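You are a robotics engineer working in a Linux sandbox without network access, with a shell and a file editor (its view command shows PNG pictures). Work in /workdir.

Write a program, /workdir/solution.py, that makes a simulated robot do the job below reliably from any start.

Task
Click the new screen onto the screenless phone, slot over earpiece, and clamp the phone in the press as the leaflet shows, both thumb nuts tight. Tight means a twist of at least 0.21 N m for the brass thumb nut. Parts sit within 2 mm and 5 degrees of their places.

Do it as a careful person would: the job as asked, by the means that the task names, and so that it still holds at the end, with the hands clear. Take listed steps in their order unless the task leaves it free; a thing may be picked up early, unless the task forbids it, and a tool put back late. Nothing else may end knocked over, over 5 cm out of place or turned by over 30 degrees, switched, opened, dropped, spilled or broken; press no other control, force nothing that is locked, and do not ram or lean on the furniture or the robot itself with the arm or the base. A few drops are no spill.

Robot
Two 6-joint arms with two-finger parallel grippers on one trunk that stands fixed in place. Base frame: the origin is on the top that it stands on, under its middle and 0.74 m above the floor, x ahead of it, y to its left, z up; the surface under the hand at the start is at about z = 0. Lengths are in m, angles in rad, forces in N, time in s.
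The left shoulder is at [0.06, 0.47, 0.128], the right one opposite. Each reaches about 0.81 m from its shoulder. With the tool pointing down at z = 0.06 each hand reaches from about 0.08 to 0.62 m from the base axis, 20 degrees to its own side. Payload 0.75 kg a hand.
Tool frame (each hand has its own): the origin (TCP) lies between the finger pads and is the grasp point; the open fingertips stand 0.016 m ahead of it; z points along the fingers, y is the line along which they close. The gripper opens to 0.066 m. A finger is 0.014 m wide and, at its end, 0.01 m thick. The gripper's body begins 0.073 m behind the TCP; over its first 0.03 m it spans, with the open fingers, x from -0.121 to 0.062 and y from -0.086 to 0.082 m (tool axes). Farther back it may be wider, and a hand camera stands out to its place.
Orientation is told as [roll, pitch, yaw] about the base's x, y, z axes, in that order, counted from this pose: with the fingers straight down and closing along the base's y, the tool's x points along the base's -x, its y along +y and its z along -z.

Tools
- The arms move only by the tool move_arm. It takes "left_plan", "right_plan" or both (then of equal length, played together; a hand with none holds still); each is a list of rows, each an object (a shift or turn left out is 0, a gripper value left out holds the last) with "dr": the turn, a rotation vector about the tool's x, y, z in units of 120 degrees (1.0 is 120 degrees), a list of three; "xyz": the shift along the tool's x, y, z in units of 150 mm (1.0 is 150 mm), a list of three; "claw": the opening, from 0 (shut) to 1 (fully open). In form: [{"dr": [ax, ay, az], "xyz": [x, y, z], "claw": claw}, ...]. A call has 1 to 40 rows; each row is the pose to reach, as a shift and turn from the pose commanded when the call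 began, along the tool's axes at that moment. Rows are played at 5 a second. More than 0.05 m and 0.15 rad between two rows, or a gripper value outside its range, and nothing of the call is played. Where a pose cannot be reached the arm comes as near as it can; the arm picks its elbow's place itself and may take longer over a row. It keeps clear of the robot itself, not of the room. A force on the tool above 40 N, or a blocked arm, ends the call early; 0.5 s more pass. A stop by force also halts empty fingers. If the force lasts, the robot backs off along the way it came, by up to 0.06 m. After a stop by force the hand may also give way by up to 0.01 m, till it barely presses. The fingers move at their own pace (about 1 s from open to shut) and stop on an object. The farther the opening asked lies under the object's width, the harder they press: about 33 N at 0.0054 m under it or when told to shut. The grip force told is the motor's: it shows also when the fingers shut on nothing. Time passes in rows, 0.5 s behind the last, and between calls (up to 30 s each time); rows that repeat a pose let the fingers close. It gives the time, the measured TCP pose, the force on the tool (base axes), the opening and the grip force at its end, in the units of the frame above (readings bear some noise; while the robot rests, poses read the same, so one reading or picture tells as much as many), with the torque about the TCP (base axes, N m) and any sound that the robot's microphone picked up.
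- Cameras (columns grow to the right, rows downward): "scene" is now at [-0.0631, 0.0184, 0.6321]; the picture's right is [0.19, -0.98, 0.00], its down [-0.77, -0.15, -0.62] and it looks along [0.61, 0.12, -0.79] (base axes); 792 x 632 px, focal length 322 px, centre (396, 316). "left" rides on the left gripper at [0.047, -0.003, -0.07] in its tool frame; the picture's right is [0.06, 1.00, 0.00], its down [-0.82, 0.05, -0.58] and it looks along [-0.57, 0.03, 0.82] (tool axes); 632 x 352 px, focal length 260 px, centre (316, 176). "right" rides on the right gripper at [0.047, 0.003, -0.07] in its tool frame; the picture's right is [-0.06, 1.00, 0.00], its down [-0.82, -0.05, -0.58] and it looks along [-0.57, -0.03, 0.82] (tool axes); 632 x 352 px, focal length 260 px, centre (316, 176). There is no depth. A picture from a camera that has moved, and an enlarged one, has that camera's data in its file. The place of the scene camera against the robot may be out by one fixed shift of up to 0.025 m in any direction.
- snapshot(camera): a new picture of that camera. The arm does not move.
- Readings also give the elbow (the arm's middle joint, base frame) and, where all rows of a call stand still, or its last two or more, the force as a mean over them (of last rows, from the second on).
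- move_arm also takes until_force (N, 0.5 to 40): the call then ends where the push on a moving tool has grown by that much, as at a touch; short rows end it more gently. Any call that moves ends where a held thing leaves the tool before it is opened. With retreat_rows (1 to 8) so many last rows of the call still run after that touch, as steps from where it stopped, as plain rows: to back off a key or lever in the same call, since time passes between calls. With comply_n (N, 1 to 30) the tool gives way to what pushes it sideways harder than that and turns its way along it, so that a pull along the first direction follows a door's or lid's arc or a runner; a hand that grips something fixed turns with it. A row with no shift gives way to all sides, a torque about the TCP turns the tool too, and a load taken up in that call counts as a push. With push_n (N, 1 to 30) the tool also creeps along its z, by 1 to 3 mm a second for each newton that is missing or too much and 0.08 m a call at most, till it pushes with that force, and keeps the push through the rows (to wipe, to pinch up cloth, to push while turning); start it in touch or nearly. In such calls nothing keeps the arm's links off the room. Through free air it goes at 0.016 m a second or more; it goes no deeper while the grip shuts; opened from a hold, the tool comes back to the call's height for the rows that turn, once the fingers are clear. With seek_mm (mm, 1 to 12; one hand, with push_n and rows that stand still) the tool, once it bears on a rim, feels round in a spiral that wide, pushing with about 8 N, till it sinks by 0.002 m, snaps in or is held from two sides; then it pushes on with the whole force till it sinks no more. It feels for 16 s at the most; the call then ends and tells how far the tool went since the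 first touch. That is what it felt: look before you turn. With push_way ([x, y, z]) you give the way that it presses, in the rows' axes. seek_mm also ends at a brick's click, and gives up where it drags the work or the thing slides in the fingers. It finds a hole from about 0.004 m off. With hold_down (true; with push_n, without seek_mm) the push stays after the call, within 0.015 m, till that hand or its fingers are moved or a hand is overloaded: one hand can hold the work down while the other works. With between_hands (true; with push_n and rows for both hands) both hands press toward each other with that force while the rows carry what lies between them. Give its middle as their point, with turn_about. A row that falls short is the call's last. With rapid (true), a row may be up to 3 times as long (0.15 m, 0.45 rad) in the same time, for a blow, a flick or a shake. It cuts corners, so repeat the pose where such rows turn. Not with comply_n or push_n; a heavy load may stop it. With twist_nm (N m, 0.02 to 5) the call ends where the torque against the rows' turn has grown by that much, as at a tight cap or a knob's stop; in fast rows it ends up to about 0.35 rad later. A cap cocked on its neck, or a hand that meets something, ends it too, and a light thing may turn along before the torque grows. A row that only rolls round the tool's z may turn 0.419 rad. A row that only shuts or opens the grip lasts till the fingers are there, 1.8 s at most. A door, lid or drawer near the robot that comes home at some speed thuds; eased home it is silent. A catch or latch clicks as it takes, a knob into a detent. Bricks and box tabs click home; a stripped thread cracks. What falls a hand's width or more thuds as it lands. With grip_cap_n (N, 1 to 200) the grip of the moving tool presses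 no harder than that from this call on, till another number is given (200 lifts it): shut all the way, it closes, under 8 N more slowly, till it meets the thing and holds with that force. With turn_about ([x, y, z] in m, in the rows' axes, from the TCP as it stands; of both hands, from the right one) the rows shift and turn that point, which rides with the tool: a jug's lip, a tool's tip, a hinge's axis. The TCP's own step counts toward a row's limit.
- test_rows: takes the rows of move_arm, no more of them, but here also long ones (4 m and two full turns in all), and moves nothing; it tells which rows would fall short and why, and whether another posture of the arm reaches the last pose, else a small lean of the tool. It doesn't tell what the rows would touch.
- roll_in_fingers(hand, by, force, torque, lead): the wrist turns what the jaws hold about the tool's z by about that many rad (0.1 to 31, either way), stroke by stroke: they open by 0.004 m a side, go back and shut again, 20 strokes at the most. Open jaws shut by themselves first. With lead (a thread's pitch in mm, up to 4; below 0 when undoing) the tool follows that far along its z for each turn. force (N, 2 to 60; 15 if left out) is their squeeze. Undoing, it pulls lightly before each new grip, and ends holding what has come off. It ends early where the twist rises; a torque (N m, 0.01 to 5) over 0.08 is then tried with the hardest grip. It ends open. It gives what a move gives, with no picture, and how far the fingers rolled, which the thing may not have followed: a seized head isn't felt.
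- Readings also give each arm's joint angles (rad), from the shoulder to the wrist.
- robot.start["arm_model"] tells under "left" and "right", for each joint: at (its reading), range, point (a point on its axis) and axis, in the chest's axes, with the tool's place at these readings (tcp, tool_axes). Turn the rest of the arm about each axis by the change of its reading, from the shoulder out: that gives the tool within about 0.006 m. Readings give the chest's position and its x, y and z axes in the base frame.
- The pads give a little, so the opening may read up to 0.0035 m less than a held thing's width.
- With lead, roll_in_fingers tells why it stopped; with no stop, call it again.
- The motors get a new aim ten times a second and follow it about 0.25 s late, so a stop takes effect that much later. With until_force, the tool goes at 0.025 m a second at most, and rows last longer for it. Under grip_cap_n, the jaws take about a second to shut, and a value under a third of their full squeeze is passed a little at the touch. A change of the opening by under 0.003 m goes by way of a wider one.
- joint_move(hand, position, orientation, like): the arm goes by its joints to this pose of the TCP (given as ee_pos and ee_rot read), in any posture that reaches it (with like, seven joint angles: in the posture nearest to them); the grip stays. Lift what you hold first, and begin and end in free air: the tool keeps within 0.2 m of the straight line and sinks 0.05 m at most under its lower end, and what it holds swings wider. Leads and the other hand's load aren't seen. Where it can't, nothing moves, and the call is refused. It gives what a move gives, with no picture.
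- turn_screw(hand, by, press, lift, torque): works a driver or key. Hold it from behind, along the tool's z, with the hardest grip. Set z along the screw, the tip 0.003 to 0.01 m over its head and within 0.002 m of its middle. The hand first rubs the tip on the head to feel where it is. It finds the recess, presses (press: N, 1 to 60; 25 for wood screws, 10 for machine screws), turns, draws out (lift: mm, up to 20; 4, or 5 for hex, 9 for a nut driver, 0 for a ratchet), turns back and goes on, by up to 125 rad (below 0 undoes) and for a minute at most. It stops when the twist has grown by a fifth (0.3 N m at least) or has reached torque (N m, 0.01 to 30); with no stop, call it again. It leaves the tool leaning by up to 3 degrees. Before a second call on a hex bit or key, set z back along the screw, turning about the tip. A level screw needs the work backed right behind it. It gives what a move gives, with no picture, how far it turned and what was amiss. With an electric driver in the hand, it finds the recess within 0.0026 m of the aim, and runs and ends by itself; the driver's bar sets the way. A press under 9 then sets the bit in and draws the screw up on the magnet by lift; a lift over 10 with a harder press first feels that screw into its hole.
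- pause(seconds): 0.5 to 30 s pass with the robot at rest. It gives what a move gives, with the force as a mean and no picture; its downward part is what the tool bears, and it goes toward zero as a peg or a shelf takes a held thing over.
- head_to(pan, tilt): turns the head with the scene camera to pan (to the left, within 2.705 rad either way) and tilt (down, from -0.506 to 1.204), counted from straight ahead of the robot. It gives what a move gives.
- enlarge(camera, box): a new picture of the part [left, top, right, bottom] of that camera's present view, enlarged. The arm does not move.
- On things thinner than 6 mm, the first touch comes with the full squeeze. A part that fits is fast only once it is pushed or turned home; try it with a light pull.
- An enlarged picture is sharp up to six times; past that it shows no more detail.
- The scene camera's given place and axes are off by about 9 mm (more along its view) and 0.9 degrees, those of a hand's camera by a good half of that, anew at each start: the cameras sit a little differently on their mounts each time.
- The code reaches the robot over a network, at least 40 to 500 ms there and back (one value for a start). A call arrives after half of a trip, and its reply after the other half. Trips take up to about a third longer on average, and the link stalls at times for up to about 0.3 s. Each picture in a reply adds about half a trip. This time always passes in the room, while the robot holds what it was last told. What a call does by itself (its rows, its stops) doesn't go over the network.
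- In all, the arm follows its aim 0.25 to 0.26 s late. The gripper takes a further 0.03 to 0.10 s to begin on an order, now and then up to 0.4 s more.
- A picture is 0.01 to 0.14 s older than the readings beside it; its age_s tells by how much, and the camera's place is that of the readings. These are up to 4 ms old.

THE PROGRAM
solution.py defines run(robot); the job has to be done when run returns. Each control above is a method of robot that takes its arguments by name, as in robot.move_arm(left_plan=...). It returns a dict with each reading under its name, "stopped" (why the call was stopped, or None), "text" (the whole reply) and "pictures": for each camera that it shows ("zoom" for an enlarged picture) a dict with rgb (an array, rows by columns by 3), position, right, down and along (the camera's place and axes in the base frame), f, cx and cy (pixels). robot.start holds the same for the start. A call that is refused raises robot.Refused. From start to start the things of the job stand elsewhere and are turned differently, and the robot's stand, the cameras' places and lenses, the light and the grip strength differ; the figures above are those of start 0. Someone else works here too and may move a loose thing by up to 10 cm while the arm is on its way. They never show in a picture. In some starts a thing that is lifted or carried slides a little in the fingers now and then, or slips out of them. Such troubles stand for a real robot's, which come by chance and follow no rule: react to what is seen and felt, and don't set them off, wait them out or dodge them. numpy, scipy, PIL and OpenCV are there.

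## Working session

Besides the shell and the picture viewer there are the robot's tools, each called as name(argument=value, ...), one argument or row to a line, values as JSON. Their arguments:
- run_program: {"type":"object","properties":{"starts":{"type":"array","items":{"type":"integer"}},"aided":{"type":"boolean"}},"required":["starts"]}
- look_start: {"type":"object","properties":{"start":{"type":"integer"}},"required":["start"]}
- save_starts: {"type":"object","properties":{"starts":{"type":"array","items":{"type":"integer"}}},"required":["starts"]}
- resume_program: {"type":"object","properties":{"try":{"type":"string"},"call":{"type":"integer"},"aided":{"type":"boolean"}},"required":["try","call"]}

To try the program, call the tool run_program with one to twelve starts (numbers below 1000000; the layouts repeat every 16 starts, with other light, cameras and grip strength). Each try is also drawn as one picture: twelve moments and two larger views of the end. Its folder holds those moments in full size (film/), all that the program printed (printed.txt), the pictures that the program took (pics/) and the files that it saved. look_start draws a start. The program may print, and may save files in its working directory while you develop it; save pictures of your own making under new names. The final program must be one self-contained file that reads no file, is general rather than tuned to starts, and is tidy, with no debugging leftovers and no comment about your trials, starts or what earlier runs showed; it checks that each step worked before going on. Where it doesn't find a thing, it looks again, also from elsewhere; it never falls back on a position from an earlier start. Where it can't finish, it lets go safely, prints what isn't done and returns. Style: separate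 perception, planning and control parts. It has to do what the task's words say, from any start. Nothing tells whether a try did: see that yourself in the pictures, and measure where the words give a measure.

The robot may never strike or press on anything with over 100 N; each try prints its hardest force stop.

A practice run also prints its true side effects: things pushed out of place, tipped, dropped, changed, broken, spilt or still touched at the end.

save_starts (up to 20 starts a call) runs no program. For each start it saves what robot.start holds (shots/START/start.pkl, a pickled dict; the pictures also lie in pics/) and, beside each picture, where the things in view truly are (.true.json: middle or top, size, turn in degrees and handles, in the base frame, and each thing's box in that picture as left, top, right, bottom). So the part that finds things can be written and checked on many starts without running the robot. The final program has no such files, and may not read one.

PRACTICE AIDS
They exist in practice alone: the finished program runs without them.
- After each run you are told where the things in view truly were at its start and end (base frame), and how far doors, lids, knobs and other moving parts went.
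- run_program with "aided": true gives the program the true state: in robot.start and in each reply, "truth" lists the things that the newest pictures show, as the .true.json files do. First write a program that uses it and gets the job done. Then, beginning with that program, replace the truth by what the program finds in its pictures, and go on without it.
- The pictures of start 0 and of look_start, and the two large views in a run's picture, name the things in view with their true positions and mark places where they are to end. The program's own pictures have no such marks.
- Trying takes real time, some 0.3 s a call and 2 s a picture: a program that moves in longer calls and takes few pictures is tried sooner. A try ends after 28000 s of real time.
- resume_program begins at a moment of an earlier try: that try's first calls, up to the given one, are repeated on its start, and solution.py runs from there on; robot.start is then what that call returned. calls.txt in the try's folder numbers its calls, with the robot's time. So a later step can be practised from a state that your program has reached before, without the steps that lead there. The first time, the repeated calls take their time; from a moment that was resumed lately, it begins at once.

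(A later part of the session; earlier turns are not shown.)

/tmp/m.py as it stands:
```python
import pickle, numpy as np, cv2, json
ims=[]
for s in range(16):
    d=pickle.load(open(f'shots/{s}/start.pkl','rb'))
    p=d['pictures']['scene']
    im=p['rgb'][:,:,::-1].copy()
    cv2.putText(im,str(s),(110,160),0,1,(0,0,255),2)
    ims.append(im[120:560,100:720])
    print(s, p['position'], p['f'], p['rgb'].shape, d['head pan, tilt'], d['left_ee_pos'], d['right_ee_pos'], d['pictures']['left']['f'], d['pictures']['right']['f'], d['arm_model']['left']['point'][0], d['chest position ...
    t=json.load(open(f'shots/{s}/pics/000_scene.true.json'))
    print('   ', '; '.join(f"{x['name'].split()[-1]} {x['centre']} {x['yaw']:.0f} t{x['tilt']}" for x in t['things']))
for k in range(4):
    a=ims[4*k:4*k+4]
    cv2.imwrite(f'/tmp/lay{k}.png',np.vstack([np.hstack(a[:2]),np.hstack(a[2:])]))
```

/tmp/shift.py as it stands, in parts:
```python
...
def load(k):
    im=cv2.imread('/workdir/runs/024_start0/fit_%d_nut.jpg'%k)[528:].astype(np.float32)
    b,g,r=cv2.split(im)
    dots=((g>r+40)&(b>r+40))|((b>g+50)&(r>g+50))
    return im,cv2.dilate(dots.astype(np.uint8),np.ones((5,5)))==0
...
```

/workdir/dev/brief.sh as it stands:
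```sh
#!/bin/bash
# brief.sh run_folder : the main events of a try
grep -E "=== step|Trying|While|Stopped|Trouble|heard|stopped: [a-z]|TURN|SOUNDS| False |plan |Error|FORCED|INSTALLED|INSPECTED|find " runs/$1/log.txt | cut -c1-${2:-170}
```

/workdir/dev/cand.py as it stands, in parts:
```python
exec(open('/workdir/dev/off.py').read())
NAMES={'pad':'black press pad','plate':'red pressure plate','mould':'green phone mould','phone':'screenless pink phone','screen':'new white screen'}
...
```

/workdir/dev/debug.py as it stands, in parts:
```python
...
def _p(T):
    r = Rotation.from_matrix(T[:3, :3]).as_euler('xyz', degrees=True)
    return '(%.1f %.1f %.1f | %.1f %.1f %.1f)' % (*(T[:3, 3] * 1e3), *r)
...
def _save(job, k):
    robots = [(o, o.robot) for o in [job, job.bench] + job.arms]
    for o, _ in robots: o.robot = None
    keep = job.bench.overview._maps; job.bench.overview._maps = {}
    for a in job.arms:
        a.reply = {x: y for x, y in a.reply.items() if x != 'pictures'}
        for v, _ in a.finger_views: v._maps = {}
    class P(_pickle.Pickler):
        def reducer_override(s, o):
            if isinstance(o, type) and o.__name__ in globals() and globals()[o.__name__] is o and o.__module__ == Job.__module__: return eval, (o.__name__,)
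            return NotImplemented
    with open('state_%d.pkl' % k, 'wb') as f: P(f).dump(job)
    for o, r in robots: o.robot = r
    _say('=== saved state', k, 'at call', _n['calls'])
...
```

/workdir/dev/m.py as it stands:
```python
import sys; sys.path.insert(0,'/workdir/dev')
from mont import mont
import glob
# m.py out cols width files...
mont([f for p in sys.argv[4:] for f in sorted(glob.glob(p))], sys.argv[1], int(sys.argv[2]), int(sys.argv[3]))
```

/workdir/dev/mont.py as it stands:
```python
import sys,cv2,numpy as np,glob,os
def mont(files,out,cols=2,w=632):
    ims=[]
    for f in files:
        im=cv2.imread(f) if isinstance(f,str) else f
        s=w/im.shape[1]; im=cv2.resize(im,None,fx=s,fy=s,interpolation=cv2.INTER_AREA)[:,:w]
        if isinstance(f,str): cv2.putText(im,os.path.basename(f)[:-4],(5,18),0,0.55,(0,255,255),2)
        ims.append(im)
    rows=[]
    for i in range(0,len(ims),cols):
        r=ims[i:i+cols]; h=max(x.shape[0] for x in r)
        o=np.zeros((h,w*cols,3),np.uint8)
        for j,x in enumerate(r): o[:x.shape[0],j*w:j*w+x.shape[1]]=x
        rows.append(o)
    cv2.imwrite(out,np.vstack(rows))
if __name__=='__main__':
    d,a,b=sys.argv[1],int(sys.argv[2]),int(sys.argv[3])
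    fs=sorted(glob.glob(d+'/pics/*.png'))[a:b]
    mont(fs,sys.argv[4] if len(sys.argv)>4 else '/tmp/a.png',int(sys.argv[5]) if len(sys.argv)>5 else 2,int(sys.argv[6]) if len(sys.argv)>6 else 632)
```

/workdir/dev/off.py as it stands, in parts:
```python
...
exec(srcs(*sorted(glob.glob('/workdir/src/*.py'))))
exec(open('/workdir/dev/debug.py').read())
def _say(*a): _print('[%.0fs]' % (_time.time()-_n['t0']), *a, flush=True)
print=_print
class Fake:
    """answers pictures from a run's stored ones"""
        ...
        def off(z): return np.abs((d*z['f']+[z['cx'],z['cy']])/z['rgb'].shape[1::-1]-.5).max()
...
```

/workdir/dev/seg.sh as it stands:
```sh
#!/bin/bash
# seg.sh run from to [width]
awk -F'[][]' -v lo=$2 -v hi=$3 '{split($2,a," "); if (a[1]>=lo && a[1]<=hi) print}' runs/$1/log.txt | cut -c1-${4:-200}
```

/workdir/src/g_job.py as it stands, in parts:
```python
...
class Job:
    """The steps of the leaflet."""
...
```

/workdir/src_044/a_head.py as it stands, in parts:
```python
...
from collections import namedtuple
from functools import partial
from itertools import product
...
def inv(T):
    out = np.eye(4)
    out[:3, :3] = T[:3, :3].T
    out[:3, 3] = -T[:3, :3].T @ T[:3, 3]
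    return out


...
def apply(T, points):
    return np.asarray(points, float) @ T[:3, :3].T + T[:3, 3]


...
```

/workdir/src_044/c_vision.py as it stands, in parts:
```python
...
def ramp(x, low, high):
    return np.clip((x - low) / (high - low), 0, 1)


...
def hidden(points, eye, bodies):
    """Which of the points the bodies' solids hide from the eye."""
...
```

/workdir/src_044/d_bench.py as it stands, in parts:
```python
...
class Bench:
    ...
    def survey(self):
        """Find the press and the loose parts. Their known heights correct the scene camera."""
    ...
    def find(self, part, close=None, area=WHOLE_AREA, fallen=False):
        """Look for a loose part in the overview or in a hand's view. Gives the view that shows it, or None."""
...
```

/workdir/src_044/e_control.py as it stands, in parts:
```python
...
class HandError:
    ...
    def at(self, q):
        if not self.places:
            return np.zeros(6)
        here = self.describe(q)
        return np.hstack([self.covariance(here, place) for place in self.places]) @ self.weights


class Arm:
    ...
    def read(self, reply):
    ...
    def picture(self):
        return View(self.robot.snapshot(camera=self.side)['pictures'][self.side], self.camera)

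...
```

```bash
cd /workdir && cat src/c_vision.py
```

```text
# =============================================================================
# Perception
# =============================================================================

def ramp(x, low, high):
    return np.clip((x - low) / (high - low), 0, 1)


class View:
    """One picture and the camera body that took it."""

    def __init__(self, picture, camera):
        self.camera = camera
        self.rgb = np.ascontiguousarray(picture['rgb'][:, :, :3], np.float32)
        self.f = float(picture['f'])
        self.centre = np.array([picture['cx'], picture['cy']], float) - 0.5
        self.size = np.array(self.rgb.shape[1::-1])
        self._maps = {}

    def project(self, points):
        local = apply(inv(self.camera.world), points)
        depth = np.maximum(local[..., 2], 1e-3)
        return self.centre + self.f * local[..., :2] / depth[..., None], local

    def inside(self, pixels, margin=3):
        return np.all((pixels >= margin) & (pixels <= self.size - 1 - margin), axis=-1)

    def smooth(self, sigma):
        if sigma not in self._maps:
            self._maps[sigma] = cv2.GaussianBlur(self.rgb, (0, 0), sigma)
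        return self._maps[sigma]

    def colour(self, name):
        """How much each pixel (0 to 1) belongs to a colour class."""
        if name not in self._maps:
            r, g, b = np.moveaxis(self.smooth(0.7), 2, 0) + 6
            value = np.maximum(np.maximum(r, g), b)
            light = max(np.percentile(value, 85), 120)
            warmth = (r - b) / value
            if name == 'green':
                out = ramp((g - r) / g, 0.15, 0.3) * ramp((g - b) / g, 0.03, 0.12)
            elif name == 'red':
                out = ramp((r - g) / r, 0.47, 0.57)
            elif name == 'brass':
                out = ramp((g - b) / g, 0.32, 0.44) * ramp((r - g) / r, 0.55, 0.47) * ramp((r - g) / r, -0.15, -0.05)
            elif name == 'brass or glare':
                out = np.maximum(self.colour('brass'), ramp(g, 240, 250) * ramp(g - r, -16, -9))
            elif name == 'dark':
                out = ramp(value / light, 0.53, 0.21) * ramp(np.abs(warmth), 0.5, 0.35)
            elif name == 'dim':
                out = ramp(value / light, 0.75, 0.5) * ramp(np.abs(warmth), 0.5, 0.35)
            elif name == 'white':
                out = ramp(np.minimum(g, b) / light, 0.55, 0.8)
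            else:
                usual = np.percentile(warmth[value > 0.6 * light], 75)
                out = ramp(usual - warmth, 0.06, 0.12) * ramp(value / light, 0.35, 0.45) * ramp((g - r) / g, 0.25, 0.15)
            self._maps[name] = out.astype(np.float32)
        return self._maps[name]

    def ridges(self):
        """Edge strength (0 to 1) for eight directions of the edge's normal."""
        if 'ridges' not in self._maps:
            image = self.smooth(1.0)
            scale = 8 * (image.mean(axis=2, keepdims=True) + 40)
            gx, gy = cv2.Sobel(image, -1, 1, 0) / scale, cv2.Sobel(image, -1, 0, 1) / scale
            xx, xy, yy = (gx * gx).sum(2), (gx * gy).sum(2), (gy * gy).sum(2)
            maps = []
            for a in np.arange(8) * np.pi / 8:
                across = np.maximum(xx * np.cos(a) ** 2 + 2 * xy * np.cos(a) * np.sin(a) + yy * np.sin(a) ** 2, 0)
                strength = np.maximum(np.sqrt(across) - 1.5 * np.sqrt(np.maximum(xx + yy - across, 0)) - 0.008, 0)
                maps.append((strength / (strength + 0.03)).astype(np.float32))
            self._maps['ridges'] = maps
        return self._maps['ridges']


def hidden(points, eye, bodies):
    """Which of the points the bodies' solids hide from the eye."""
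    out = np.zeros(len(points), bool)
    for body in bodies:
        T = inv(body.world)
        start, end = apply(T, points), apply(T, eye)
        for planes in body.shape.solids:
            a = start @ planes[:, :3].T + planes[:, 3] + 0.12 * MM
            b = planes[:, :3] @ end + planes[:, 3] + 0.12 * MM
            if np.all(b < 0):
                continue
            cross = a / np.where(np.abs(a - b) < 1e-12, 1e-12, a - b)
            enter = np.where(a > 0, np.where(b > 0, 2.0, cross), 0.0).max(axis=1)
            leave = np.where((a <= 0) & (b > 0), cross, 1.0).min(axis=1)
            out |= enter < leave
    return out


def patch_points(view, body, box, blockers):
    """The visible ones of 21 points on a colour patch (x0, x1, y0, y1) of a body."""
    grid = [(x * MM, y * MM, body.shape.top) for x in np.linspace(*box[:2], 7) for y in np.linspace(*box[2:], 3)]
    points = apply(body.world, grid)
    others = [other for other in blockers if other is not body]
    return points[view.inside(view.project(points)[0]) & ~hidden(points, view.camera.world[:3, 3], others)]


def colour_share(view, body, blockers):
    """The share of a body's visible patches that have their colour."""
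    shares, weights = [], []
    for name, weight, *box in body.shape.patches:
        u, v = view.project(patch_points(view, body, box, blockers))[0].round().astype(int).T
        if weight > 0 and len(u):
            shares.append(view.colour(name)[v, u].mean())
            weights.append(weight * len(u))
    return float(np.average(shares, weights=weights)) if shares else 0.0


class Sight:
    """The edges of one body that one view should show."""

    def __init__(self, view, body, blockers):
        self.view, self.body = view, body
        eye = view.camera.world[:3, 3]
        edges = body.shape.edges_from(apply(inv(body.world), eye))
        points = apply(body.world, edges[:, :3])
        pixels, local = view.project(points)
        keep = np.flatnonzero(view.inside(pixels) & (local[:, 2] > 0.01))
        self.index = keep[~hidden(points[keep], eye, set(blockers) | {body})]
        self.edges = edges[self.index]
        self.found = np.zeros((len(self.index), 2))
        self.trust = np.zeros(len(self.index))
        self.update()

    def update(self):
        T = self.body.world
        self.points = apply(T, self.edges[:, :3])
        self.pixels, local = self.view.project(self.points)
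        ahead = self.view.project(self.points + 1e-4 * self.edges[:, 3:6] @ T[:3, :3].T)[0] - self.pixels
        self.tangent = ahead / np.maximum(np.linalg.norm(ahead, axis=1, keepdims=True), 1e-9)
        self.normal = np.c_[-self.tangent[:, 1], self.tangent[:, 0]]
        self.per_mm = self.view.f * MM / np.maximum(local[:, 2], 0.01)

    def measure(self, reach):
        """Look across each edge, up to reach (mm), for the nearest clear step in colour."""
        if not len(self.edges):
            return
        window = np.maximum(reach * self.per_mm, 1.5)
        step = max(0.5, window.max() / 24)
        offsets = step * np.arange(-int(window.max() / step) - 3, int(window.max() / step) + 4)
        image = self.view.smooth(0.6 if step < 1 else 1.2)
        across = self.pixels[:, None] + offsets[None, :, None] * self.normal[:, None]
        strips = []
        for along in (-1.5, 0.0, 1.5):
            at = (across + along * self.tangent[:, None]).astype(np.float32)
            strips.append(cv2.remap(image, at[..., 0], at[..., 1], cv2.INTER_CUBIC, borderMode=cv2.BORDER_REPLICATE))
        profile = sum(strips) / 3
        slope = np.gradient(profile, step, axis=1)
        contrast = self.edges[:, 6:9]
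        strength = np.where(contrast.any(axis=1)[:, None], np.einsum('nlc,nc->nl', slope, contrast),
                            np.linalg.norm(slope, axis=2))
        askew = np.linalg.norm(strips[2] - strips[0], axis=2) / 3
        clear = np.maximum(strength - askew - 1.5, 0) / (profile.mean(axis=2) + 40)
        clear = clear / (clear + 0.04)
        peak = np.zeros(strength.shape, bool)
        peak[:, 1:-1] = (strength[:, 1:-1] >= strength[:, :-2]) & (strength[:, 1:-1] > strength[:, 2:])
        peak &= (np.abs(offsets) <= window[:, None]) & self.view.inside(across, 1)
        worth = peak * clear * np.exp(-(offsets / window[:, None]) ** 2)
        rows, best = np.arange(len(worth)), np.clip(worth.argmax(axis=1), 1, len(offsets) - 2)
        before, middle, after = (strength[rows, best + k] for k in (-1, 0, 1))
        fine = np.clip(0.5 * (before - after) / np.minimum(before - 2 * middle + after, -1e-6), -0.5, 0.5)
        self.found = self.pixels + (offsets[best] + fine * step)[:, None] * self.normal
        self.trust = np.where(worth[rows, best] > 0.05, clear[rows, best], 0.0)

    def misses(self):
        return np.einsum('ni,ni->n', self.found - self.pixels, self.normal)

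    def agreement(self):
        """The share of the expected edges that the picture shows in their place."""
        if len(self.edges) < 8:
            return 0.0
        good = (self.trust > 0) & (np.abs(self.misses()) < np.maximum(0.9, 0.35 * self.per_mm))
        return float(np.average(good, weights=self.edges[:, 9]))


def image_motion(view, body, points, free):
    """How the points' pixels move with each free body's six pose numbers."""
    camera = view.camera.world
    local = apply(inv(camera), points)
    depth = np.maximum(local[:, 2], 0.01)
    lens = np.zeros((len(points), 2, 3))
    lens[:, 0, 0] = lens[:, 1, 1] = view.f / depth
    lens[:, :, 2] = -view.f * local[:, :2] / depth[:, None] ** 2
    lens = lens @ camera[:3, :3].T
    J = np.zeros((len(points), 2, 6 * len(free)))
    for k, mover in enumerate(free):
        sign = int(body.rides_on(mover)) - int(view.camera.rides_on(mover))
        if sign:
            T = mover.world
            J[:, :, 6 * k:6 * k + 3] = sign * lens @ T[:3, :3]
            J[:, :, 6 * k + 3:6 * k + 6] = sign * np.cross((points - T[:3, 3])[:, None], lens) @ T[:3, :3]
    return J


class Fit:
    """Moves free bodies until their shapes lie on the pictures.

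    pairs lists (view, body); free maps a body to the spread of its pose about
    where it is now; blockers are the bodies that may hide edges.
    """

    def __init__(self, pairs, free, blockers):
        self.pairs, self.free, self.blockers = pairs, list(free), blockers
        self.start = [body.local.copy() for body in self.free]
        self.sigma = np.concatenate([free[body] for body in self.free])
        self.sights = []

    def offset(self):
        return np.concatenate([between(T, body.local) for T, body in zip(self.start, self.free)])

    def step(self, change):
        for k, body in enumerate(self.free):
            body.local = moved(body.local, change[6 * k:6 * k + 6])

    def undo(self):
        for T, body in zip(self.start, self.free):
            body.local = T.copy()

    def look(self):
        self.sights = [Sight(view, body, self.blockers) for view, body in self.pairs]
        return self.sights

    def search(self, blurs=(5.0, 2.5, 1.2), trials=3000):
        """A random search over blurred edge and colour maps (blurs in mm), for poses that are far off."""
        rng = np.random.default_rng(0)
        width = None
        for blur in blurs:
            terms = [term for sight in self.look() for term in self._search_terms(sight, blur)]
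            if not terms:
                break
            stiffness = sum(np.einsum('nia,nib->ab', J, J) / scale ** 2 for _, _, J, _, _, scale in terms)
            stiffness /= sum(len(term[1]) for term in terms)
            for reach, count in ((width, 2 * trials), (blur, trials)):
                precision = np.diag(self.sigma ** -2.0) + (stiffness / reach ** 2 if reach else 0)
                root = np.linalg.cholesky(np.linalg.inv(precision))
                if reach == width:
                    best = np.zeros(len(self.sigma))
                changes = best + np.vstack([0 * best, rng.standard_normal((count, len(best))) @ root.T])
                score = -0.006 * (((changes + self.offset()) / self.sigma) ** 2).sum(axis=1)
                score += self._search_score(terms, changes.astype(np.float32))
                best = changes[score.argmax()]
            self.step(best)
            width = blur * 1.1
        return self

    def _search_terms(self, sight, blur):
        view, body = sight.view, sight.body
        if len(sight.edges) < 6:
            return
        scale = float(np.median(sight.per_mm))
        shrink = max(1, int(blur * scale / 2))
        sigma = max(0.6 * blur * scale / shrink, 0.6)

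        def soften(image, grow):
            if grow:
                image = cv2.dilate(image, np.ones((2 * int(0.4 * blur * scale) + 1,) * 2, np.uint8))
            small = cv2.resize(image, None, fx=1 / shrink, fy=1 / shrink, interpolation=cv2.INTER_AREA)
            return cv2.GaussianBlur(small, (0, 0), sigma)

        def term(maps, layer, points, weights):
            pixels = (view.project(points)[0] + 0.5) / shrink
            return maps, pixels, image_motion(view, body, points, self.free) / shrink, layer, weights, scale / shrink

        some = slice(None, None, max(1, len(sight.edges) // 120))
        layer = np.round(np.arctan2(sight.normal[some, 1], sight.normal[some, 0]) * 8 / np.pi).astype(int) % 8
        weights = sight.edges[some, 9]
        yield term(np.array([soften(m, True) for m in view.ridges()]), layer, sight.points[some], weights / weights.sum())
        for name, weight, *box in body.shape.patches:
            points = patch_points(view, body, box, self.blockers)
            if len(points):
                yield term(soften(view.colour(name), False)[None], 0, points, np.full(len(points), weight / 35))

    @staticmethod
    def _search_score(terms, changes):
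        score = 0
        for maps, pixels, J, layer, weights, _ in terms:
            at = (pixels.reshape(-1) + changes @ J.reshape(-1, J.shape[2]).T.astype(np.float32)).astype(int)
            u, v = np.clip(at[:, 0::2], 0, maps.shape[2] - 1), np.clip(at[:, 1::2], 0, maps.shape[1] - 1)
            score = score + maps[layer, v, u] @ weights
        return score

    def refine(self, reaches=(3.0, 2.0, 1.2, 0.8, 0.5, 0.5)):
        """Robust least squares on the edges, in ever narrower windows (mm)."""
        for k, reach in enumerate(reaches):
            if k in (0, len(reaches) - 2):
                self.look()
            for sight in self.sights:
                sight.measure(reach)
            for _ in range(3):
                H, g = np.diag(self.sigma ** -2.0), -self.offset() / self.sigma ** 2
                for sight in self.sights:
                    J = np.einsum('ni,nia->na', sight.normal, image_motion(sight.view, sight.body, sight.points, self.free))
                    miss, weight = sight.misses(), self.weights(sight, reach)
                    H, g = H + J.T @ (J * weight[:, None]), g + J.T @ (weight * miss)
                self.step(np.linalg.solve(H, g))
                for sight in self.sights:
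                    sight.update()
        return self

    @staticmethod
    def weights(sight, reach):
        soft = np.maximum(0.35 * reach * sight.per_mm, 0.45)
        noise = 0.5 ** 2 + (0.2 * sight.per_mm) ** 2
        return sight.trust * sight.edges[:, 9] / noise / (1 + (sight.misses() / soft) ** 2)

    def agreement(self, body=None, view=None):
        """The worst agreement among the sights of this body or view that show enough."""
        shares = [s.agreement() for s in self.sights
                  if body in (None, s.body) and view in (None, s.view) and len(s.edges) >= 8]
        return min(shares, default=0.0)

    def overall(self, view, bodies):
        """The agreement of all that a view should show of these bodies, or None if that is too little."""
        sights = [s for s in self.sights if s.view is view and s.body in bodies]
        counts = [len(s.edges) * (len(s.edges) >= 8) for s in sights]
        return float(np.average([s.agreement() for s in sights], weights=counts)) if sum(counts) >= 25 else None


def candidates(view, shape, height, area, count=3, tilt=0.0):
    """The best places (score, pose) by its colours for a shape in an area (x0, x1, y0, y1), flat or tilted sideways."""
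    cell = 3 * MM if shape.length > 0.05 else 1.5 * MM
    margin = int((shape.length / 2 + 15 * MM) / cell)
    corners = np.array([(x, y) for x in area[:2] for y in area[2:]])
    lens = np.array([[view.f, 0, view.centre[0]], [0, view.f, view.centre[1]], [0, 0, 1]]) @ inv(view.camera.world)[:3]
    ray = view.camera.world[:3, 3] - (*corners.mean(axis=0), height)
    found = []
    for yaw in np.arange(0, max(shape.symmetry, DEG), 5 * DEG):
        T = flat(0, 0, height, yaw) @ pose(turn=(tilt, 0, 0))
        plane = pose(apply(T, (0, 0, shape.top)) * (0, 0, 1))
        plane[:2, :2] = T[:2, :2] - np.outer(ray[:2] / ray[2], T[2, :2])
        if np.linalg.det(plane) < 0.25:
            continue
        extent = corners @ np.linalg.inv(plane[:2, :2]).T
        low = extent.min(axis=0)
        grid = np.array([[0, cell, low[0] - margin * cell], [cell, 0, low[1] - margin * cell], [0, 0, 0], [0, 0, 1]])
        i, j, score = patch_scores(view, shape, lens @ plane @ grid, (np.ptp(extent, axis=0) / cell).astype(int) + 1, margin, cell)
        ground = (low + cell * np.c_[i, j]) @ plane[:2, :2].T
        score[((ground < area[0::2]) | (ground > area[1::2])).any(axis=1)] = 0
        for _ in range(count if len(i) else 0):
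            k = score.argmax()
            found.append((float(score[k]), shifted(T, (*(ground[k] - shape.top * T[:2, 2]), 0))))
            score[np.hypot(i - i[k], j - j[k]) < 0.7 * shape.width / cell] = 0
    best = []
    for score, T in sorted(found, key=lambda item: -item[0]):
        if len(best) < count and score > 0.1 and all(norm(T[:3, 3] - other[:3, 3]) > 0.7 * shape.width for _, other in best):
            best.append((score, T))
    return best


def patch_scores(view, shape, warp, size, margin, cell):
    """The cells of a grid (laid on the picture by warp) that show a shape's main colour, and how well all its colours fit."""
    n, m = size
    sums = {name: cv2.integral(cv2.warpPerspective(view.colour(name), warp, (m + 2 * margin, n + 2 * margin),
                                                   flags=cv2.INTER_LINEAR | cv2.WARP_INVERSE_MAP))
            for name in {patch[0] for patch in shape.patches}}
    i, j = np.mgrid[:n, :m].reshape(2, -1)
    score, means = np.ones(len(i)), []
    for k, (name, weight, *box) in enumerate(shape.patches):
        i0, i1, j0, j1 = np.round(np.array(box) * MM / cell).astype(int) + margin + (0, 1, 0, 1)
        S = sums[name]
        if k == 0:
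            total = S[i1:i1 + n, j1:j1 + m] - S[i0:i0 + n, j1:j1 + m] - S[i1:i1 + n, j0:j0 + m] + S[i0:i0 + n, j0:j0 + m]
            keep = total.ravel() > 0.3 * (i1 - i0) * (j1 - j0)
            i, j, score = i[keep], j[keep], score[keep]
        total = S[i + i1, j + j1] - S[i + i0, j + j1] - S[i + i1, j + j0] + S[i + i0, j + j0]
        means.append(np.clip(total / ((i1 - i0) * (j1 - j0)), 0, 1))
        if weight > 0:
            match = means[-1]
        else:
            match = ramp(means[0] - means[-1], 0, 0.3) if name == shape.patches[0][0] == 'dark' else 1 - means[-1]
        score *= (0.04 + 0.96 * match) ** abs(weight)
    return i, j, score
```

```bash
cd /workdir && cp -r src src_045 && ls runs/045_start208/pics | head -24 && cat > /tmp/mem.py <<'E'
exec(open('/workdir/dev/off.py').read())
import resource, pickle
def rss(): return resource.getrusage(resource.RUSAGE_SELF).ru_maxrss/1024
_say=lambda *a: None
_draw=lambda *a: None
print('imports',rss())
run='045_start208'
st=pickle.load(open('/workdir/shots/0/start.pkl','rb'))
zs=sorted(int(os.path.basename(p)[:3]) for p in glob.glob('/workdir/runs/%s/pics/0[01]*_zoom.png'%run))
sc=sorted(int(os.path.basename(p)[:3]) for p in glob.glob('/workdir/runs/%s/pics/00*_scene.png'%run))
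f=Fake(run,sc[-1],zs[:8]); f.start=st; st['pictures']['scene']=f.scene; f.Refused=Exception
job=Job(f); print('job',rss()); t=time.process_time()
job.bench.survey(); print('survey',rss(),time.process_time()-t)
for b in job.bench.known: print(b.name,_p(b.world))
t=time.process_time()
job.bench.find(job.bench.nuts[0],fallen=True); job.bench.find(job.bench.phone,fallen=True); print('finds',rss(),time.process_time()-t)
E
python3 /tmp/mem.py
```

```text
000_left.json
000_left.png
000_right.json
000_right.png
000_scene.json
000_scene.png
003_scene.json
003_scene.png
004_zoom.json
004_zoom.png
005_zoom.json
005_zoom.png
006_zoom.json
006_zoom.png
007_zoom.json
007_zoom.png
008_zoom.json
008_zoom.png
010_zoom.json
010_zoom.png
011_zoom.json
011_zoom.png
013_zoom.json
013_zoom.png
imports 86.6640625
job 182.1953125
survey 630.0234375 22.057063491999997
press (319.0 62.5 0.0 | 0.2 -0.1 89.6)
mould (170.0 255.7 7.5 | -0.2 -4.8 42.5)
plate (413.0 373.6 14.0 | 0.0 0.0 84.4)
pad (331.2 381.6 14.0 | 0.0 0.0 84.3)
screen (247.3 -232.9 14.0 | 0.0 0.0 -93.0)
phone (161.6 -228.4 14.0 | 0.0 0.0 -93.0)
nut (140.1 44.5 0.0 | 0.0 0.0 -0.0)
nut (444.4 -214.9 0.0 | 0.0 0.0 0.0)
finds 630.0234375 8.844124942
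```

```bash
cd /workdir && python3 - <<'E'
p='src/c_vision.py'; s=open(p).read()
a=s.index('class View:'); b=s.index('def hidden(')
new='''class View:
    """One picture and the camera body that took it. Only the latest maps made from pictures are kept."""

    def __init__(self, picture, camera):
        self.camera = camera
        self.rgb = np.array(picture['rgb'][:, :, :3])
        self.f = float(picture['f'])
        self.centre = np.array([picture['cx'], picture['cy']], float) - 0.5
        self.size = np.array(self.rgb.shape[1::-1])

    def project(self, points):
        local = apply(inv(self.camera.world), points)
        depth = np.maximum(local[..., 2], 1e-3)
        return self.centre + self.f * local[..., :2] / depth[..., None], local

    def inside(self, pixels, margin=3):
        return np.all((pixels >= margin) & (pixels <= self.size - 1 - margin), axis=-1)

    @lru_cache(maxsize=4)
    def smooth(self, sigma):
        return cv2.GaussianBlur(self.rgb.astype(np.float32), (0, 0), sigma)

    @lru_cache(maxsize=12)
    def colour(self, name):
        """How much each pixel (0 to 1) belongs to a colour class."""
        r, g, b = np.moveaxis(self.smooth(0.7), 2, 0) + 6
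        value = np.maximum(np.maximum(r, g), b)
        light = max(np.percentile(value, 85), 120)
        warmth = (r - b) / value
        if name == 'green':
            out = ramp((g - r) / g, 0.15, 0.3) * ramp((g - b) / g, 0.03, 0.12)
        elif name == 'red':
            out = ramp((r - g) / r, 0.47, 0.57)
        elif name == 'brass':
            out = ramp((g - b) / g, 0.32, 0.44) * ramp((r - g) / r, 0.55, 0.47) * ramp((r - g) / r, -0.15, -0.05)
        elif name == 'brass or glare':
            out = np.maximum(self.colour('brass'), ramp(g, 240, 250) * ramp(g - r, -16, -9))
        elif name == 'dark':
            out = ramp(value / light, 0.53, 0.21) * ramp(np.abs(warmth), 0.5, 0.35)
        elif name == 'dim':
            out = ramp(value / light, 0.75, 0.5) * ramp(np.abs(warmth), 0.5, 0.35)
        elif name == 'white':
            out = ramp(np.minimum(g, b) / light, 0.55, 0.8)
        else:
            usual = np.percentile(warmth[value > 0.6 * light], 75)
            out = ramp(usual - warmth, 0.06, 0.12) * ramp(value / light, 0.35, 0.45) * ramp((g - r) / g, 0.25, 0.15)
        return out.astype(np.float32)

    @lru_cache(maxsize=2)
    def ridges(self):
        """Edge strength (0 to 1) for eight directions of the edge's normal."""
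        image = self.smooth(1.0)
        scale = 8 * (image.mean(axis=2, keepdims=True) + 40)
        gx, gy = cv2.Sobel(image, -1, 1, 0) / scale, cv2.Sobel(image, -1, 0, 1) / scale
        xx, xy, yy = (np.einsum('vuc,vuc->vu', a, b) for a, b in ((gx, gx), (gx, gy), (gy, gy)))
        maps = []
        for cos, sin in np.float32([(np.cos(a), np.sin(a)) for a in np.arange(8) * np.pi / 8]):
            across = np.maximum(xx * cos ** 2 + xy * (2 * cos * sin) + yy * sin ** 2, 0)
            strength = np.maximum(np.sqrt(across) - 1.5 * np.sqrt(np.maximum(xx + yy - across, 0)) - 0.008, 0)
            maps.append(strength / (strength + 0.03))
        return maps


'''
s=s[:a]+new+s[b:]
old=s[s.index('            at = (pixels.reshape(-1) + changes'):s.index('            u, v = np.clip(at[:, 0::2]')]
s=s.replace(old,"            at = (np.float32(pixels.reshape(-1)) + changes @ np.float32(J.reshape(-1, J.shape[2]).T)).astype(np.int32)\n")
open(p,'w').write(s)
p='src/a_head.py'; s=open(p).read()
s=s.replace('from functools import partial','from functools import lru_cache, partial'); open(p,'w').write(s)
p='dev/debug.py'; s=open(p).read()
s=s.replace("    keep = job.bench.overview._maps; job.bench.overview._maps = {}\n","").replace("        for v, _ in a.finger_views: v._maps = {}\n","")
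open(p,'w').write(s)
E
python3 /tmp/mem.py; python3 -c "
import pickle;s=pickle.load(open('/workdir/shots/0/start.pkl','rb'));print(s['pictures']['scene']['rgb'].dtype, s['pictures']['scene']['rgb'].shape)"
```

```text
imports 86.35546875
job 159.71484375
survey 264.2265625 19.54395306
press (319.0 62.5 0.0 | 0.2 -0.1 89.6)
mould (170.0 255.7 7.5 | -0.2 -4.8 42.5)
plate (413.0 373.6 14.0 | 0.0 0.0 84.4)
pad (331.2 381.6 14.0 | 0.0 0.0 84.3)
screen (247.3 -232.9 14.0 | 0.0 0.0 -93.0)
phone (161.6 -228.4 14.0 | 0.0 0.0 -93.0)
nut (140.1 44.5 0.0 | 0.0 0.0 -0.0)
nut (444.4 -214.9 0.0 | 0.0 0.0 0.0)
finds 264.2265625 9.418437304999998
uint8 (632, 792, 3)
```

```bash
cd /workdir && dev/brief.sh 045_start222 220 | grep -v TURN | tail -60; echo; dev/brief.sh 045_start228 220 | grep -v TURN | tail -32
```

```text
[  6   36s] find plate True (423.2 277.5 17.8 | 0.6 -0.9 102.1) f.plate:1.00/152
[  7   41s] find pad True (343.0 260.5 18.0 | 0.3 -0.8 102.0) f.pad:1.00/152
[  8  141s] find screen True (274.1 -346.4 12.7 | -0.3 0.8 -94.9) f.screen:1.00/156
[  9  145s] find phone True (190.7 -341.4 9.7 | -0.3 0.7 -94.9) f.phone:0.99/222
[ 10  691s] find nut True (211.0 -135.9 -1.4 | 0.3 0.1 0.0) f.nut:0.99/81
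[ 11  694s] find nut True (328.3 -190.5 -2.4 | 1.1 2.6 0.0) f.nut:0.98/80
[ 13  705s] === step 1 put the mould on the studs
[ 13  705s] plan mould ('1.81', 'left', 'grasp', '(-0.2 0.0 14.5 | 0.0 -15.0 0.0)', 'goal', '(322.7 -35.8 14.0 | 0.0 0.0 -89.9)')
[ 20  731s]     move_arm stopped: stopped in row 17 (left hand): the held thing left the tool; the commanded pose is now the measured one ['stopped in row 17 (left hand): the held thing left the tool; the commanded pose 
[ 21  733s] Trying again: the left arm was stopped in row 17 (left hand): the held thing left the tool.
[ 26  753s] find mould True (240.5 141.1 7.7 | -8.0 -2.1 86.4) f.mould:0.99/228
[ 29  768s] plan mould ('1.97', 'left', 'grasp', '(-0.2 0.0 15.9 | 0.0 -15.0 0.0)', 'goal', '(322.7 -35.8 14.0 | 0.0 0.0 -89.9)')
[ 37  797s]     move_arm stopped: stopped in row 8 (left hand): the held thing left the tool; the commanded pose is now the measured one ['stopped in row 8 (left hand): the held thing left the tool; the commanded pose is
[ 38  799s] Trying again: the left arm was stopped in row 8 (left hand): the held thing left the tool.
[ 43  817s] find mould True (243.3 139.1 7.9 | -7.9 -2.3 85.0) f.mould:0.99/228
[ 46  831s] plan mould ('1.89', 'left', 'grasp', '(-0.2 0.0 15.4 | 0.0 -15.0 0.0)', 'goal', '(322.7 -35.8 14.0 | 0.0 0.0 -89.9)')
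[ 69  907s] === step 2 lay the phone in the mould
[ 69  907s] plan phone ('0.38', 'right', 'grasp', '(-4.0 0.0 11.3 | 0.0 0.0 180.0)', 'goal', '(323.4 -35.5 22.0 | 0.0 0.0 -89.8)')
[ 93  996s] === step 3 lay the screen on the phone
[ 93  996s] plan screen ('0.45', 'right', 'grasp', '(-4.0 0.0 9.3 | 0.0 0.0 180.0)', 'goal', '(323.3 -35.6 28.5 | 0.0 0.0 -89.7)')
[115 1084s] === step 4 click the screen on
[120 1101s]     move_arm stopped: None ['heard: snap']
[123 1110s] === step 5 lay the pad on
[123 1110s] plan pad ('1.63', 'left', 'grasp', '(-0.2 0.0 14.0 | 0.0 -15.0 0.0)', 'goal', '(322.7 -35.8 29.5 | 0.0 0.0 -89.9)')
[147 1201s] === step 6 lay the plate on
[147 1201s] plan plate ('2.52', 'left', 'grasp', '(-0.2 0.0 15.0 | 0.0 -15.0 0.0)', 'goal', '(322.7 -35.8 37.5 | 0.0 0.0 -89.9)')
[173 1290s] === step 7 run the nuts down
[173 1290s] plan nut ('1.24', 'right', 'grasp', '(-4.1 0.0 19.5 | 0.0 -15.0 0.0)', 'goal', '(322.5 48.2 55.0 | 0.0 0.0 60.1)')
[173 1290s] plan nut ('0.35', 'right', 'grasp', '(0.0 0.0 17.8 | 0.0 0.0 0.0)', 'goal', '(322.9 -119.8 55.0 | 0.0 0.0 60.1)')
[173 1290s] plan nut ('0.06', 'right', 'grasp', '(0.0 0.0 17.8 | 0.0 0.0 0.0)', 'goal', '(322.9 -119.8 55.0 | 0.0 0.0 60.1)')
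[173 1291s] plan nut ('1.48', 'right', 'grasp', '(-4.1 0.0 19.5 | 0.0 -15.0 0.0)', 'goal', '(322.5 48.2 55.0 | 0.0 0.0 60.1)')
[173 1291s] plan nut ('0.06', 'right', 'grasp', '(0.0 0.0 17.8 | 0.0 0.0 0.0)', 'goal', '(322.9 -119.8 55.0 | 0.0 0.0 60.1)')
[184 1334s] Trying again: the nut slipped.
[192 1384s] find nut True (304.8 -134.3 57.7 | -41.1 -8.2 17.9) f.nut:0.90/81
[195 1403s] plan nut ('0.08', 'right', 'grasp', '(0.0 0.0 17.8 | 0.0 0.0 0.0)', 'goal', '(322.9 -119.8 55.0 | 0.0 0.0 60.1)')
[197 1413s] part nut False {} hand moved (0.00 0.00 0.00 | 0.00 0.00 0.00) err (2.71 -1.82 3.46 | -3.50 0.97 1.41)
[197 1413s] Trying again: the nut is not where it was.
[205 1465s] find nut True (304.5 -134.2 58.2 | -41.2 -8.1 17.8) f.nut:0.90/81
[208 1494s] stack nut False {} hand moved (0.00 0.00 0.00 | 0.00 0.00 0.00) err (-1.72 -2.10 -0.96 | -1.96 2.43 2.02)
[208 1495s] plan nut ('0.11', 'right', 'grasp', '(0.0 0.0 17.8 | 0.0 0.0 0.0)', 'goal', '(322.9 -119.8 55.0 | 0.0 0.0 60.1)')
[210 1507s] part nut False {} hand moved (0.00 0.00 0.00 | 0.00 0.00 0.00) err (2.08 -0.93 4.88 | -3.73 0.17 0.27)
[210 1507s] Trying again: the nut is not where it was.
[218 1564s] find nut True (304.4 -134.2 58.4 | -41.4 -8.1 17.9) f.nut:0.91/81
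[221 1590s] stack nut False {} hand moved (0.00 0.00 0.00 | 0.00 0.00 0.00) err (-1.73 -2.13 -0.95 | -1.94 2.44 2.02)
[221 1590s] plan nut ('0.12', 'right', 'grasp', '(0.0 0.0 17.8 | 0.0 0.0 0.0)', 'goal', '(322.9 -119.8 55.0 | 0.0 0.0 60.1)')
[225 1605s] part nut False {} hand moved (0.00 0.00 0.00 | 0.00 0.00 0.00) err (-2.43 0.65 4.97 | 0.21 4.62 0.57)
[225 1605s] Trying again: the nut is not where it was.
[233 1654s] find nut True (304.9 -134.3 57.7 | -41.1 -8.2 17.9) f.nut:0.89/81
[236 1679s] plan nut ('0.16', 'right', 'grasp', '(0.0 0.0 17.8 | 0.0 0.0 0.0)', 'goal', '(322.9 -119.8 55.0 | 0.0 0.0 60.1)')
[238 1688s] part nut False {} hand moved (0.00 0.00 0.00 | 0.00 0.00 0.00) err (1.70 -1.00 3.43 | -3.12 0.59 1.39)
[238 1688s] Trying again: the nut is not where it was.
[246 1742s] find nut True (304.8 -134.3 57.7 | -41.0 -8.2 17.9) f.nut:0.91/81
[249 1766s] plan nut ('0.07', 'right', 'grasp', '(0.0 0.0 17.8 | 0.0 0.0 0.0)', 'goal', '(322.9 -119.8 55.0 | 0.0 0.0 60.1)')
[253 1782s] part nut False {} hand moved (0.00 0.00 0.00 | 0.00 0.00 0.00) err (-0.55 -1.53 -5.36 | -0.90 5.94 1.58)
[253 1782s] Trying again: the nut is not where it was.
[261 1843s] find nut True (304.8 -134.4 57.7 | -41.1 -8.2 17.9) f.nut:0.91/81
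[264 1874s] plan nut ('0.20', 'right', 'grasp', '(0.0 0.0 17.8 | 0.0 0.0 0.0)', 'goal', '(322.9 -119.8 55.0 | 0.0 0.0 60.1)')
[318 2085s] plan nut ('1.48', 'right', 'grasp', '(-4.1 0.0 19.5 | 0.0 -15.0 0.0)', 'goal', '(322.5 48.2 55.0 | 0.0 0.0 60.1)')
[374 2295s] === step 8 tighten the nuts
[513 2917s] SOUNDS ['snap'] calls 513 real 2917

[ 85  997s] === step 4 click the screen on
[ 90 1018s]     move_arm stopped: None ['heard: snap']
[ 93 1028s] === step 5 lay the pad on
[ 93 1028s] plan pad ('0.59', 'left', 'grasp', '(4.0 0.0 12.3 | 0.0 0.0 0.0)', 'goal', '(323.9 162.7 29.5 | 0.0 0.0 -90.0)')
[119 1132s] === step 6 lay the plate on
[119 1132s] plan plate ('1.10', 'left', 'grasp', '(4.0 0.0 13.3 | 0.0 0.0 0.0)', 'goal', '(323.9 162.7 37.5 | 0.0 0.0 -90.0)')
[144 1232s] === step 7 run the nuts down
[144 1232s] plan nut ('0.51', 'left', 'grasp', '(0.0 0.0 17.8 | 0.0 0.0 0.0)', 'goal', '(323.9 246.7 55.0 | 0.0 0.0 -45.0)')
[144 1232s] plan nut ('2.71', 'left', 'grasp', '(-2.7 0.0 19.1 | 0.0 -10.0 0.0)', 'goal', '(323.9 78.7 55.0 | 0.0 0.0 -60.0)')
[144 1232s] plan nut ('0.50', 'left', 'grasp', '(0.0 0.0 17.8 | 0.0 0.0 0.0)', 'goal', '(323.9 78.7 55.0 | 0.0 0.0 -60.0)')
[144 1233s] plan nut ('2.72', 'left', 'grasp', '(-2.7 0.0 19.1 | 0.0 -10.0 0.0)', 'goal', '(323.9 246.7 55.0 | 0.0 0.0 -45.0)')
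[144 1233s] plan nut ('0.51', 'left', 'grasp', '(0.0 0.0 17.8 | 0.0 0.0 0.0)', 'goal', '(323.9 246.7 55.0 | 0.0 0.0 -45.0)')
[197 1440s] plan nut ('2.71', 'left', 'grasp', '(-2.7 0.0 19.1 | 0.0 -10.0 0.0)', 'goal', '(323.9 78.7 55.0 | 0.0 0.0 -60.0)')
[205 1467s]     move_arm stopped: stopped in row 8 (left hand): the held thing left the tool; the commanded pose is now the measured one ['stopped in row 8 (left hand): the held thing left the tool; the commanded pose is
[206 1469s] Trying again: the left arm was stopped in row 8 (left hand): the held thing left the tool.
[213 1498s] find nut True (473.1 127.2 22.0 | -179.9 -1.4 -0.0) f.nut:0.91/103
[219 1542s] part nut False {} hand moved (0.00 0.00 0.00 | 0.00 0.00 0.00) err (0.44 6.77 10.05 | -1.52 3.51 -2.90)
[219 1542s] Trying again: the nut is not where it was.
[226 1574s] find nut True (473.7 127.3 21.3 | -179.5 -1.0 -0.0) f.nut:0.93/103
[232 1613s] part nut False {} hand moved (0.00 0.00 0.00 | 0.00 0.00 0.00) err (0.26 6.39 9.42 | -1.39 3.43 -2.95)
[232 1613s] Trying again: the nut is not where it was.
[239 1640s] find nut True (473.9 127.3 21.0 | -179.5 -0.9 -0.0) f.nut:0.93/103
[261 1770s] find nut True (238.6 130.5 10.6 | 90.4 -0.1 18.6) f.nut:0.83/103
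[283 1906s] find nut True (199.7 197.1 15.4 | 179.4 0.2 -0.0) f.nut:0.99/102
[286 1922s] stack nut False {} hand moved (0.00 0.00 0.00 | 0.00 0.00 0.00) err (-0.54 2.19 -7.17 | 0.57 4.40 -4.84)
[303 2057s] find nut False (163.1 193.5 18.3 | 102.5 53.0 -163.1) f.nut:0.27/97
[305 2088s] find nut True (160.5 195.8 17.8 | -91.1 0.1 5.7) c.nut:0.32/100
[323 2168s] find nut True (185.2 152.7 -1.3 | 0.2 -0.0 -0.0) f.nut:0.99/81
[326 2184s] stack nut False {} hand moved (0.00 0.00 0.00 | 0.00 0.00 0.00) err (-1.50 2.54 -7.20 | 0.47 5.72 -4.62)
[326 2184s] plan nut ('0.06', 'left', 'grasp', '(0.0 0.0 17.8 | 0.0 0.0 0.0)', 'goal', '(323.9 78.7 55.0 | 0.0 0.0 -60.0)')
[402 2485s] === step 8 tighten the nuts
[520 3122s] SOUNDS ['snap'] calls 520 real 3122
```

```bash
cd /workdir && dev/seg.sh 045_start222 176 212 230; ls runs/045_start222/fit_1[89]* runs/045_start222/fit_2[0-7]*
```

```text
[176 1306s]     r travel/pick 19 rows; at (229.4 -120.4 76.9 | -0.0 0.0 59.7) lag [ 2.4  3.3 -1.4 -0.8 -1.1  8.8] F [-0.6, 0.6, -0.6] Tz 0.03 gap 43.5
[177 1309s] part nut True {} hand moved (0.16 -1.98 0.05 | -1.20 -0.08 -0.00) err (0.07 -4.51 -1.34 | -3.64 1.20 2.60)
[177 1309s]        c.nut:0.98/80
[177 1309s]        tip in part [-3.71 -0.82 61.04]
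[178 1312s]     r go/pick 5 rows; at (230.5 -121.4 38.2 | -0.1 -0.2 59.8) lag [-0.5  0.   2.3 -2.8 -4.8  4.1] F [-0.5, -2.2, -1.4] Tz 0.02 gap 43.5
[179 1314s] part nut True {} hand moved (-0.58 0.37 -0.48 | 0.05 0.23 0.00) err (-0.39 -4.93 -1.59 | -3.30 1.48 2.92)
[179 1314s]        c.nut:0.92/79
[179 1314s]        tip in part [-3.27 -0.3  22.9 ]
[180 1318s]     r go/pick 7 rows; at (230.3 -120.0 17.5 | -0.0 -0.1 60.3) lag [ 0.4  2.9 -3.4 -0.8 -1.7 -4.1] F [0.7, -0.7, 1.1] Tz -0.03 gap 43.5
[181 1320s]     r grip/pick/attempt 1 rows; at (230.3 -120.3 17.6 | -0.2 -0.1 59.9) lag [ 1.2  2.3 -2.7 -3.6 -1.1  5.4] F [0.6, -0.7, -1.1] Tz -0.01 gap 29.3
[182 1324s]     r travel/carry 6 rows; at (238.8 -118.6 80.2 | 0.0 -0.4 60.1) lag [-2.3 -4.5  0.2  3.3 -1.7 -4.8] F [0.4, 0.0, -1.4] Tz 0.02 gap 29.3
[183 1327s] held nut True c.nut:0.98/75 moved (0.31 -0.09 0.08 | -0.06 -0.07 0.00) in hand (-0.7 -0.0 -17.5 | 0.1 0.0 0.1)
[184 1334s]     r go/bring_over 10 rows; at (322.8 -119.5 92.4 | -0.2 -0.2 60.1) lag [ 0.8 -3.2  5.4 -1.1 -5.  -0.3] F [-1.3, -2.8, -1.2] Tz 0.0 gap 0.3
[184 1334s] Trying again: the nut slipped.
[185 1336s]     r grip/back_out/install 1 rows; at (323.5 -119.0 92.6 | -0.2 -0.4 60.1) lag [-0.1 -0.9  4.4 -0.7 -6.8 -1.1] F [-0.3, -0.4, -0.6] Tz 0.02 gap 44.3
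[186 1341s]     r travel/park 19 rows; at (300.6 -467.7 221.4 | 0.1 -0.1 -0.1) lag [ 7.5  0.2 -4.8  1.7  2.1  8.5] F [0.5, 0.8, 1.2] Tz -0.03 gap 44.3
[192 1384s] find nut True (304.8 -134.3 57.7 | -41.1 -8.2 17.9) f.nut:0.90/81
[193 1396s]     r travel/inspect 18 rows; at (302.7 -122.9 126.0 | -0.0 -0.2 17.8) lag [ 4.  -2.5  1.6 -2.4 -2.   6.5] F [0.7, 1.5, 0.5] Tz -0.06 gap 44.3
[195 1403s] stack nut True {} hand moved (0.14 -0.96 0.47 | -0.12 -0.31 0.01) err (-1.73 -2.12 -0.91 | -1.94 2.43 2.04)
[195 1403s]        c.press:0.88/101 c.mould:0.89/45 c.phone:0.23/22 c.screen:1.00/20 c.pad:0.91/56 c.plate:0.97/73 c.nut:0.60/79 f.press:0.90/64 f.mould:1.00/35 f.phone:0.00/14 f.screen:1.00/13 f.pad:1.00/33 f.plate:0.93/54 f.nut:
[195 1403s]        part moved (1.88 6.17 -2.87 | 18.00 -2.02 0.01) in press (-95.7 15.9 51.2 | -23.2 -10.3 -71.1) in hand (1.0 -8.7 -74.2 | -23.3 -9.7 1.2)
[195 1403s] plan nut ('0.08', 'right', 'grasp', '(0.0 0.0 17.8 | 0.0 0.0 0.0)', 'goal', '(322.9 -119.8 55.0 | 0.0 0.0 60.1)')
[196 1409s]     r travel/pick 16 rows; at (302.5 -125.3 127.0 | -20.9 14.3 74.1) lag [-0.9  3.5 -4.2  1.2  1.5  1.2] F [-0.6, -1.9, 0.4] Tz 0.07 gap 44.3
[197 1413s] part nut False {} hand moved (0.00 0.00 0.00 | 0.00 0.00 0.00) err (2.71 -1.82 3.46 | -3.50 0.97 1.41)
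[197 1413s]        c.nut:0.54/70
[197 1413s]        tip in part [-18.04 -20.94  55.98]
[197 1413s] Trying again: the nut is not where it was.
[198 1416s]     r grip/back_out/install 1 rows; at (302.5 -125.2 127.3 | -21.0 14.2 74.1) lag [-0.2  2.2 -2.9 -0.5 -0.2  2.9] F [-0.8, -1.8, 0.1] Tz 0.06 gap 44.3
[199 1419s]     r travel/park 20 rows; at (299.3 -469.0 219.4 | -0.0 0.0 -0.3) lag [ 3.8 -2.1  3.6 -0.5 -1.3  9.5] F [-0.2, -0.5, -0.2] Tz -0.01 gap 44.3
[205 1465s] find nut True (304.5 -134.2 58.2 | -41.2 -8.1 17.8) f.nut:0.90/81
[206 1482s]     r travel/inspect 18 rows; at (303.5 -123.0 124.8 | -0.1 -0.1 17.8) lag [ 2.1  2.   0.7 -3.  -3.3  2.5] F [1.3, 1.3, 1.1] Tz -0.04 gap 44.3
[208 1494s] stack nut False {} hand moved (0.00 0.00 0.00 | 0.00 0.00 0.00) err (-1.72 -2.10 -0.96 | -1.96 2.43 2.02)
[208 1494s]        c.press:0.85/101 c.mould:0.92/45 c.phone:0.77/22 c.screen:1.00/20 c.pad:0.93/56 c.plate:0.98/71 c.nut:0.54/79 f.press:0.92/64 f.mould:1.00/35 f.phone:0.00/14 f.screen:1.00/13 f.pad:1.00/33 f.plate:0.93/54 f.nut:
[208 1494s]        part moved (0.00 0.00 0.00 | 0.00 0.00 0.00) in press (-98.4 18.5 58.1 | -41.2 -8.3 -72.3) in hand (-2.6 -10.9 -66.7 | -41.1 -8.0 -0.0)
[208 1495s] plan nut ('0.11', 'right', 'grasp', '(0.0 0.0 17.8 | 0.0 0.0 0.0)', 'goal', '(322.9 -119.8 55.0 | 0.0 0.0 60.1)')
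[209 1504s]     r travel/pick 19 rows; at (299.1 -122.5 130.0 | -22.0 36.3 82.7) lag [ 0.2  3.8 -2.9  2.2 -2.8 -3. ] F [-1.5, -1.2, -0.9] Tz 0.04 gap 44.3
[210 1507s] part nut False {} hand moved (0.00 0.00 0.00 | 0.00 0.00 0.00) err (2.08 -0.93 4.88 | -3.73 0.17 0.27)
[210 1507s]        c.nut:0.37/69
[210 1507s]        tip in part [-37.74 -18.    46.34]
[210 1507s] Trying again: the nut is not where it was.
[211 1509s]     r grip/back_out/install 1 rows; at (299.1 -122.5 130.2 | -22.0 36.3 82.7) lag [ 0.2  3.6 -3.3  2.2 -2.3 -3.3] F [-0.3, -0.8, -1.2] Tz 0.04 gap 44.3
[212 1513s]     r travel/park 21 rows; at (298.9 -470.2 219.3 | 0.1 -0.1 -0.3) lag [-3.1 -4.5  5.8  1.6 -2.4  1.5] F [-0.8, 0.6, 0.1] Tz 0.03 gap 44.3
runs/045_start222/fit_183_held.jpg
runs/045_start222/fit_192_find.jpg
runs/045_start222/fit_195_stack.jpg
runs/045_start222/fit_197_part.jpg
runs/045_start222/fit_205_find.jpg
runs/045_start222/fit_208_stack.jpg
runs/045_start222/fit_210_part.jpg
runs/045_start222/fit_218_find.jpg
runs/045_start222/fit_221_stack.jpg
runs/045_start222/fit_223_part.jpg
runs/045_start222/fit_225_part.jpg
runs/045_start222/fit_233_find.jpg
runs/045_start222/fit_236_stack.jpg
runs/045_start222/fit_238_part.jpg
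runs/045_start222/fit_246_find.jpg
runs/045_start222/fit_249_stack.jpg
runs/045_start222/fit_251_part.jpg
runs/045_start222/fit_253_part.jpg
runs/045_start222/fit_261_find.jpg
runs/045_start222/fit_264_stack.jpg
runs/045_start222/fit_266_part.jpg
runs/045_start222/fit_268_part.jpg
runs/045_start222/fit_273_held.jpg
runs/045_start222/fit_276_stack.jpg
```

```bash
cd /workdir/runs/045_start222 && python3 ../../dev/m.py /tmp/a.png 3 620 fit_192_find.jpg fit_197_part.jpg fit_210_part.jpg fit_195_stack.jpg fit_264_stack.jpg fit_266_part.jpg
```

```text
(no output)
```

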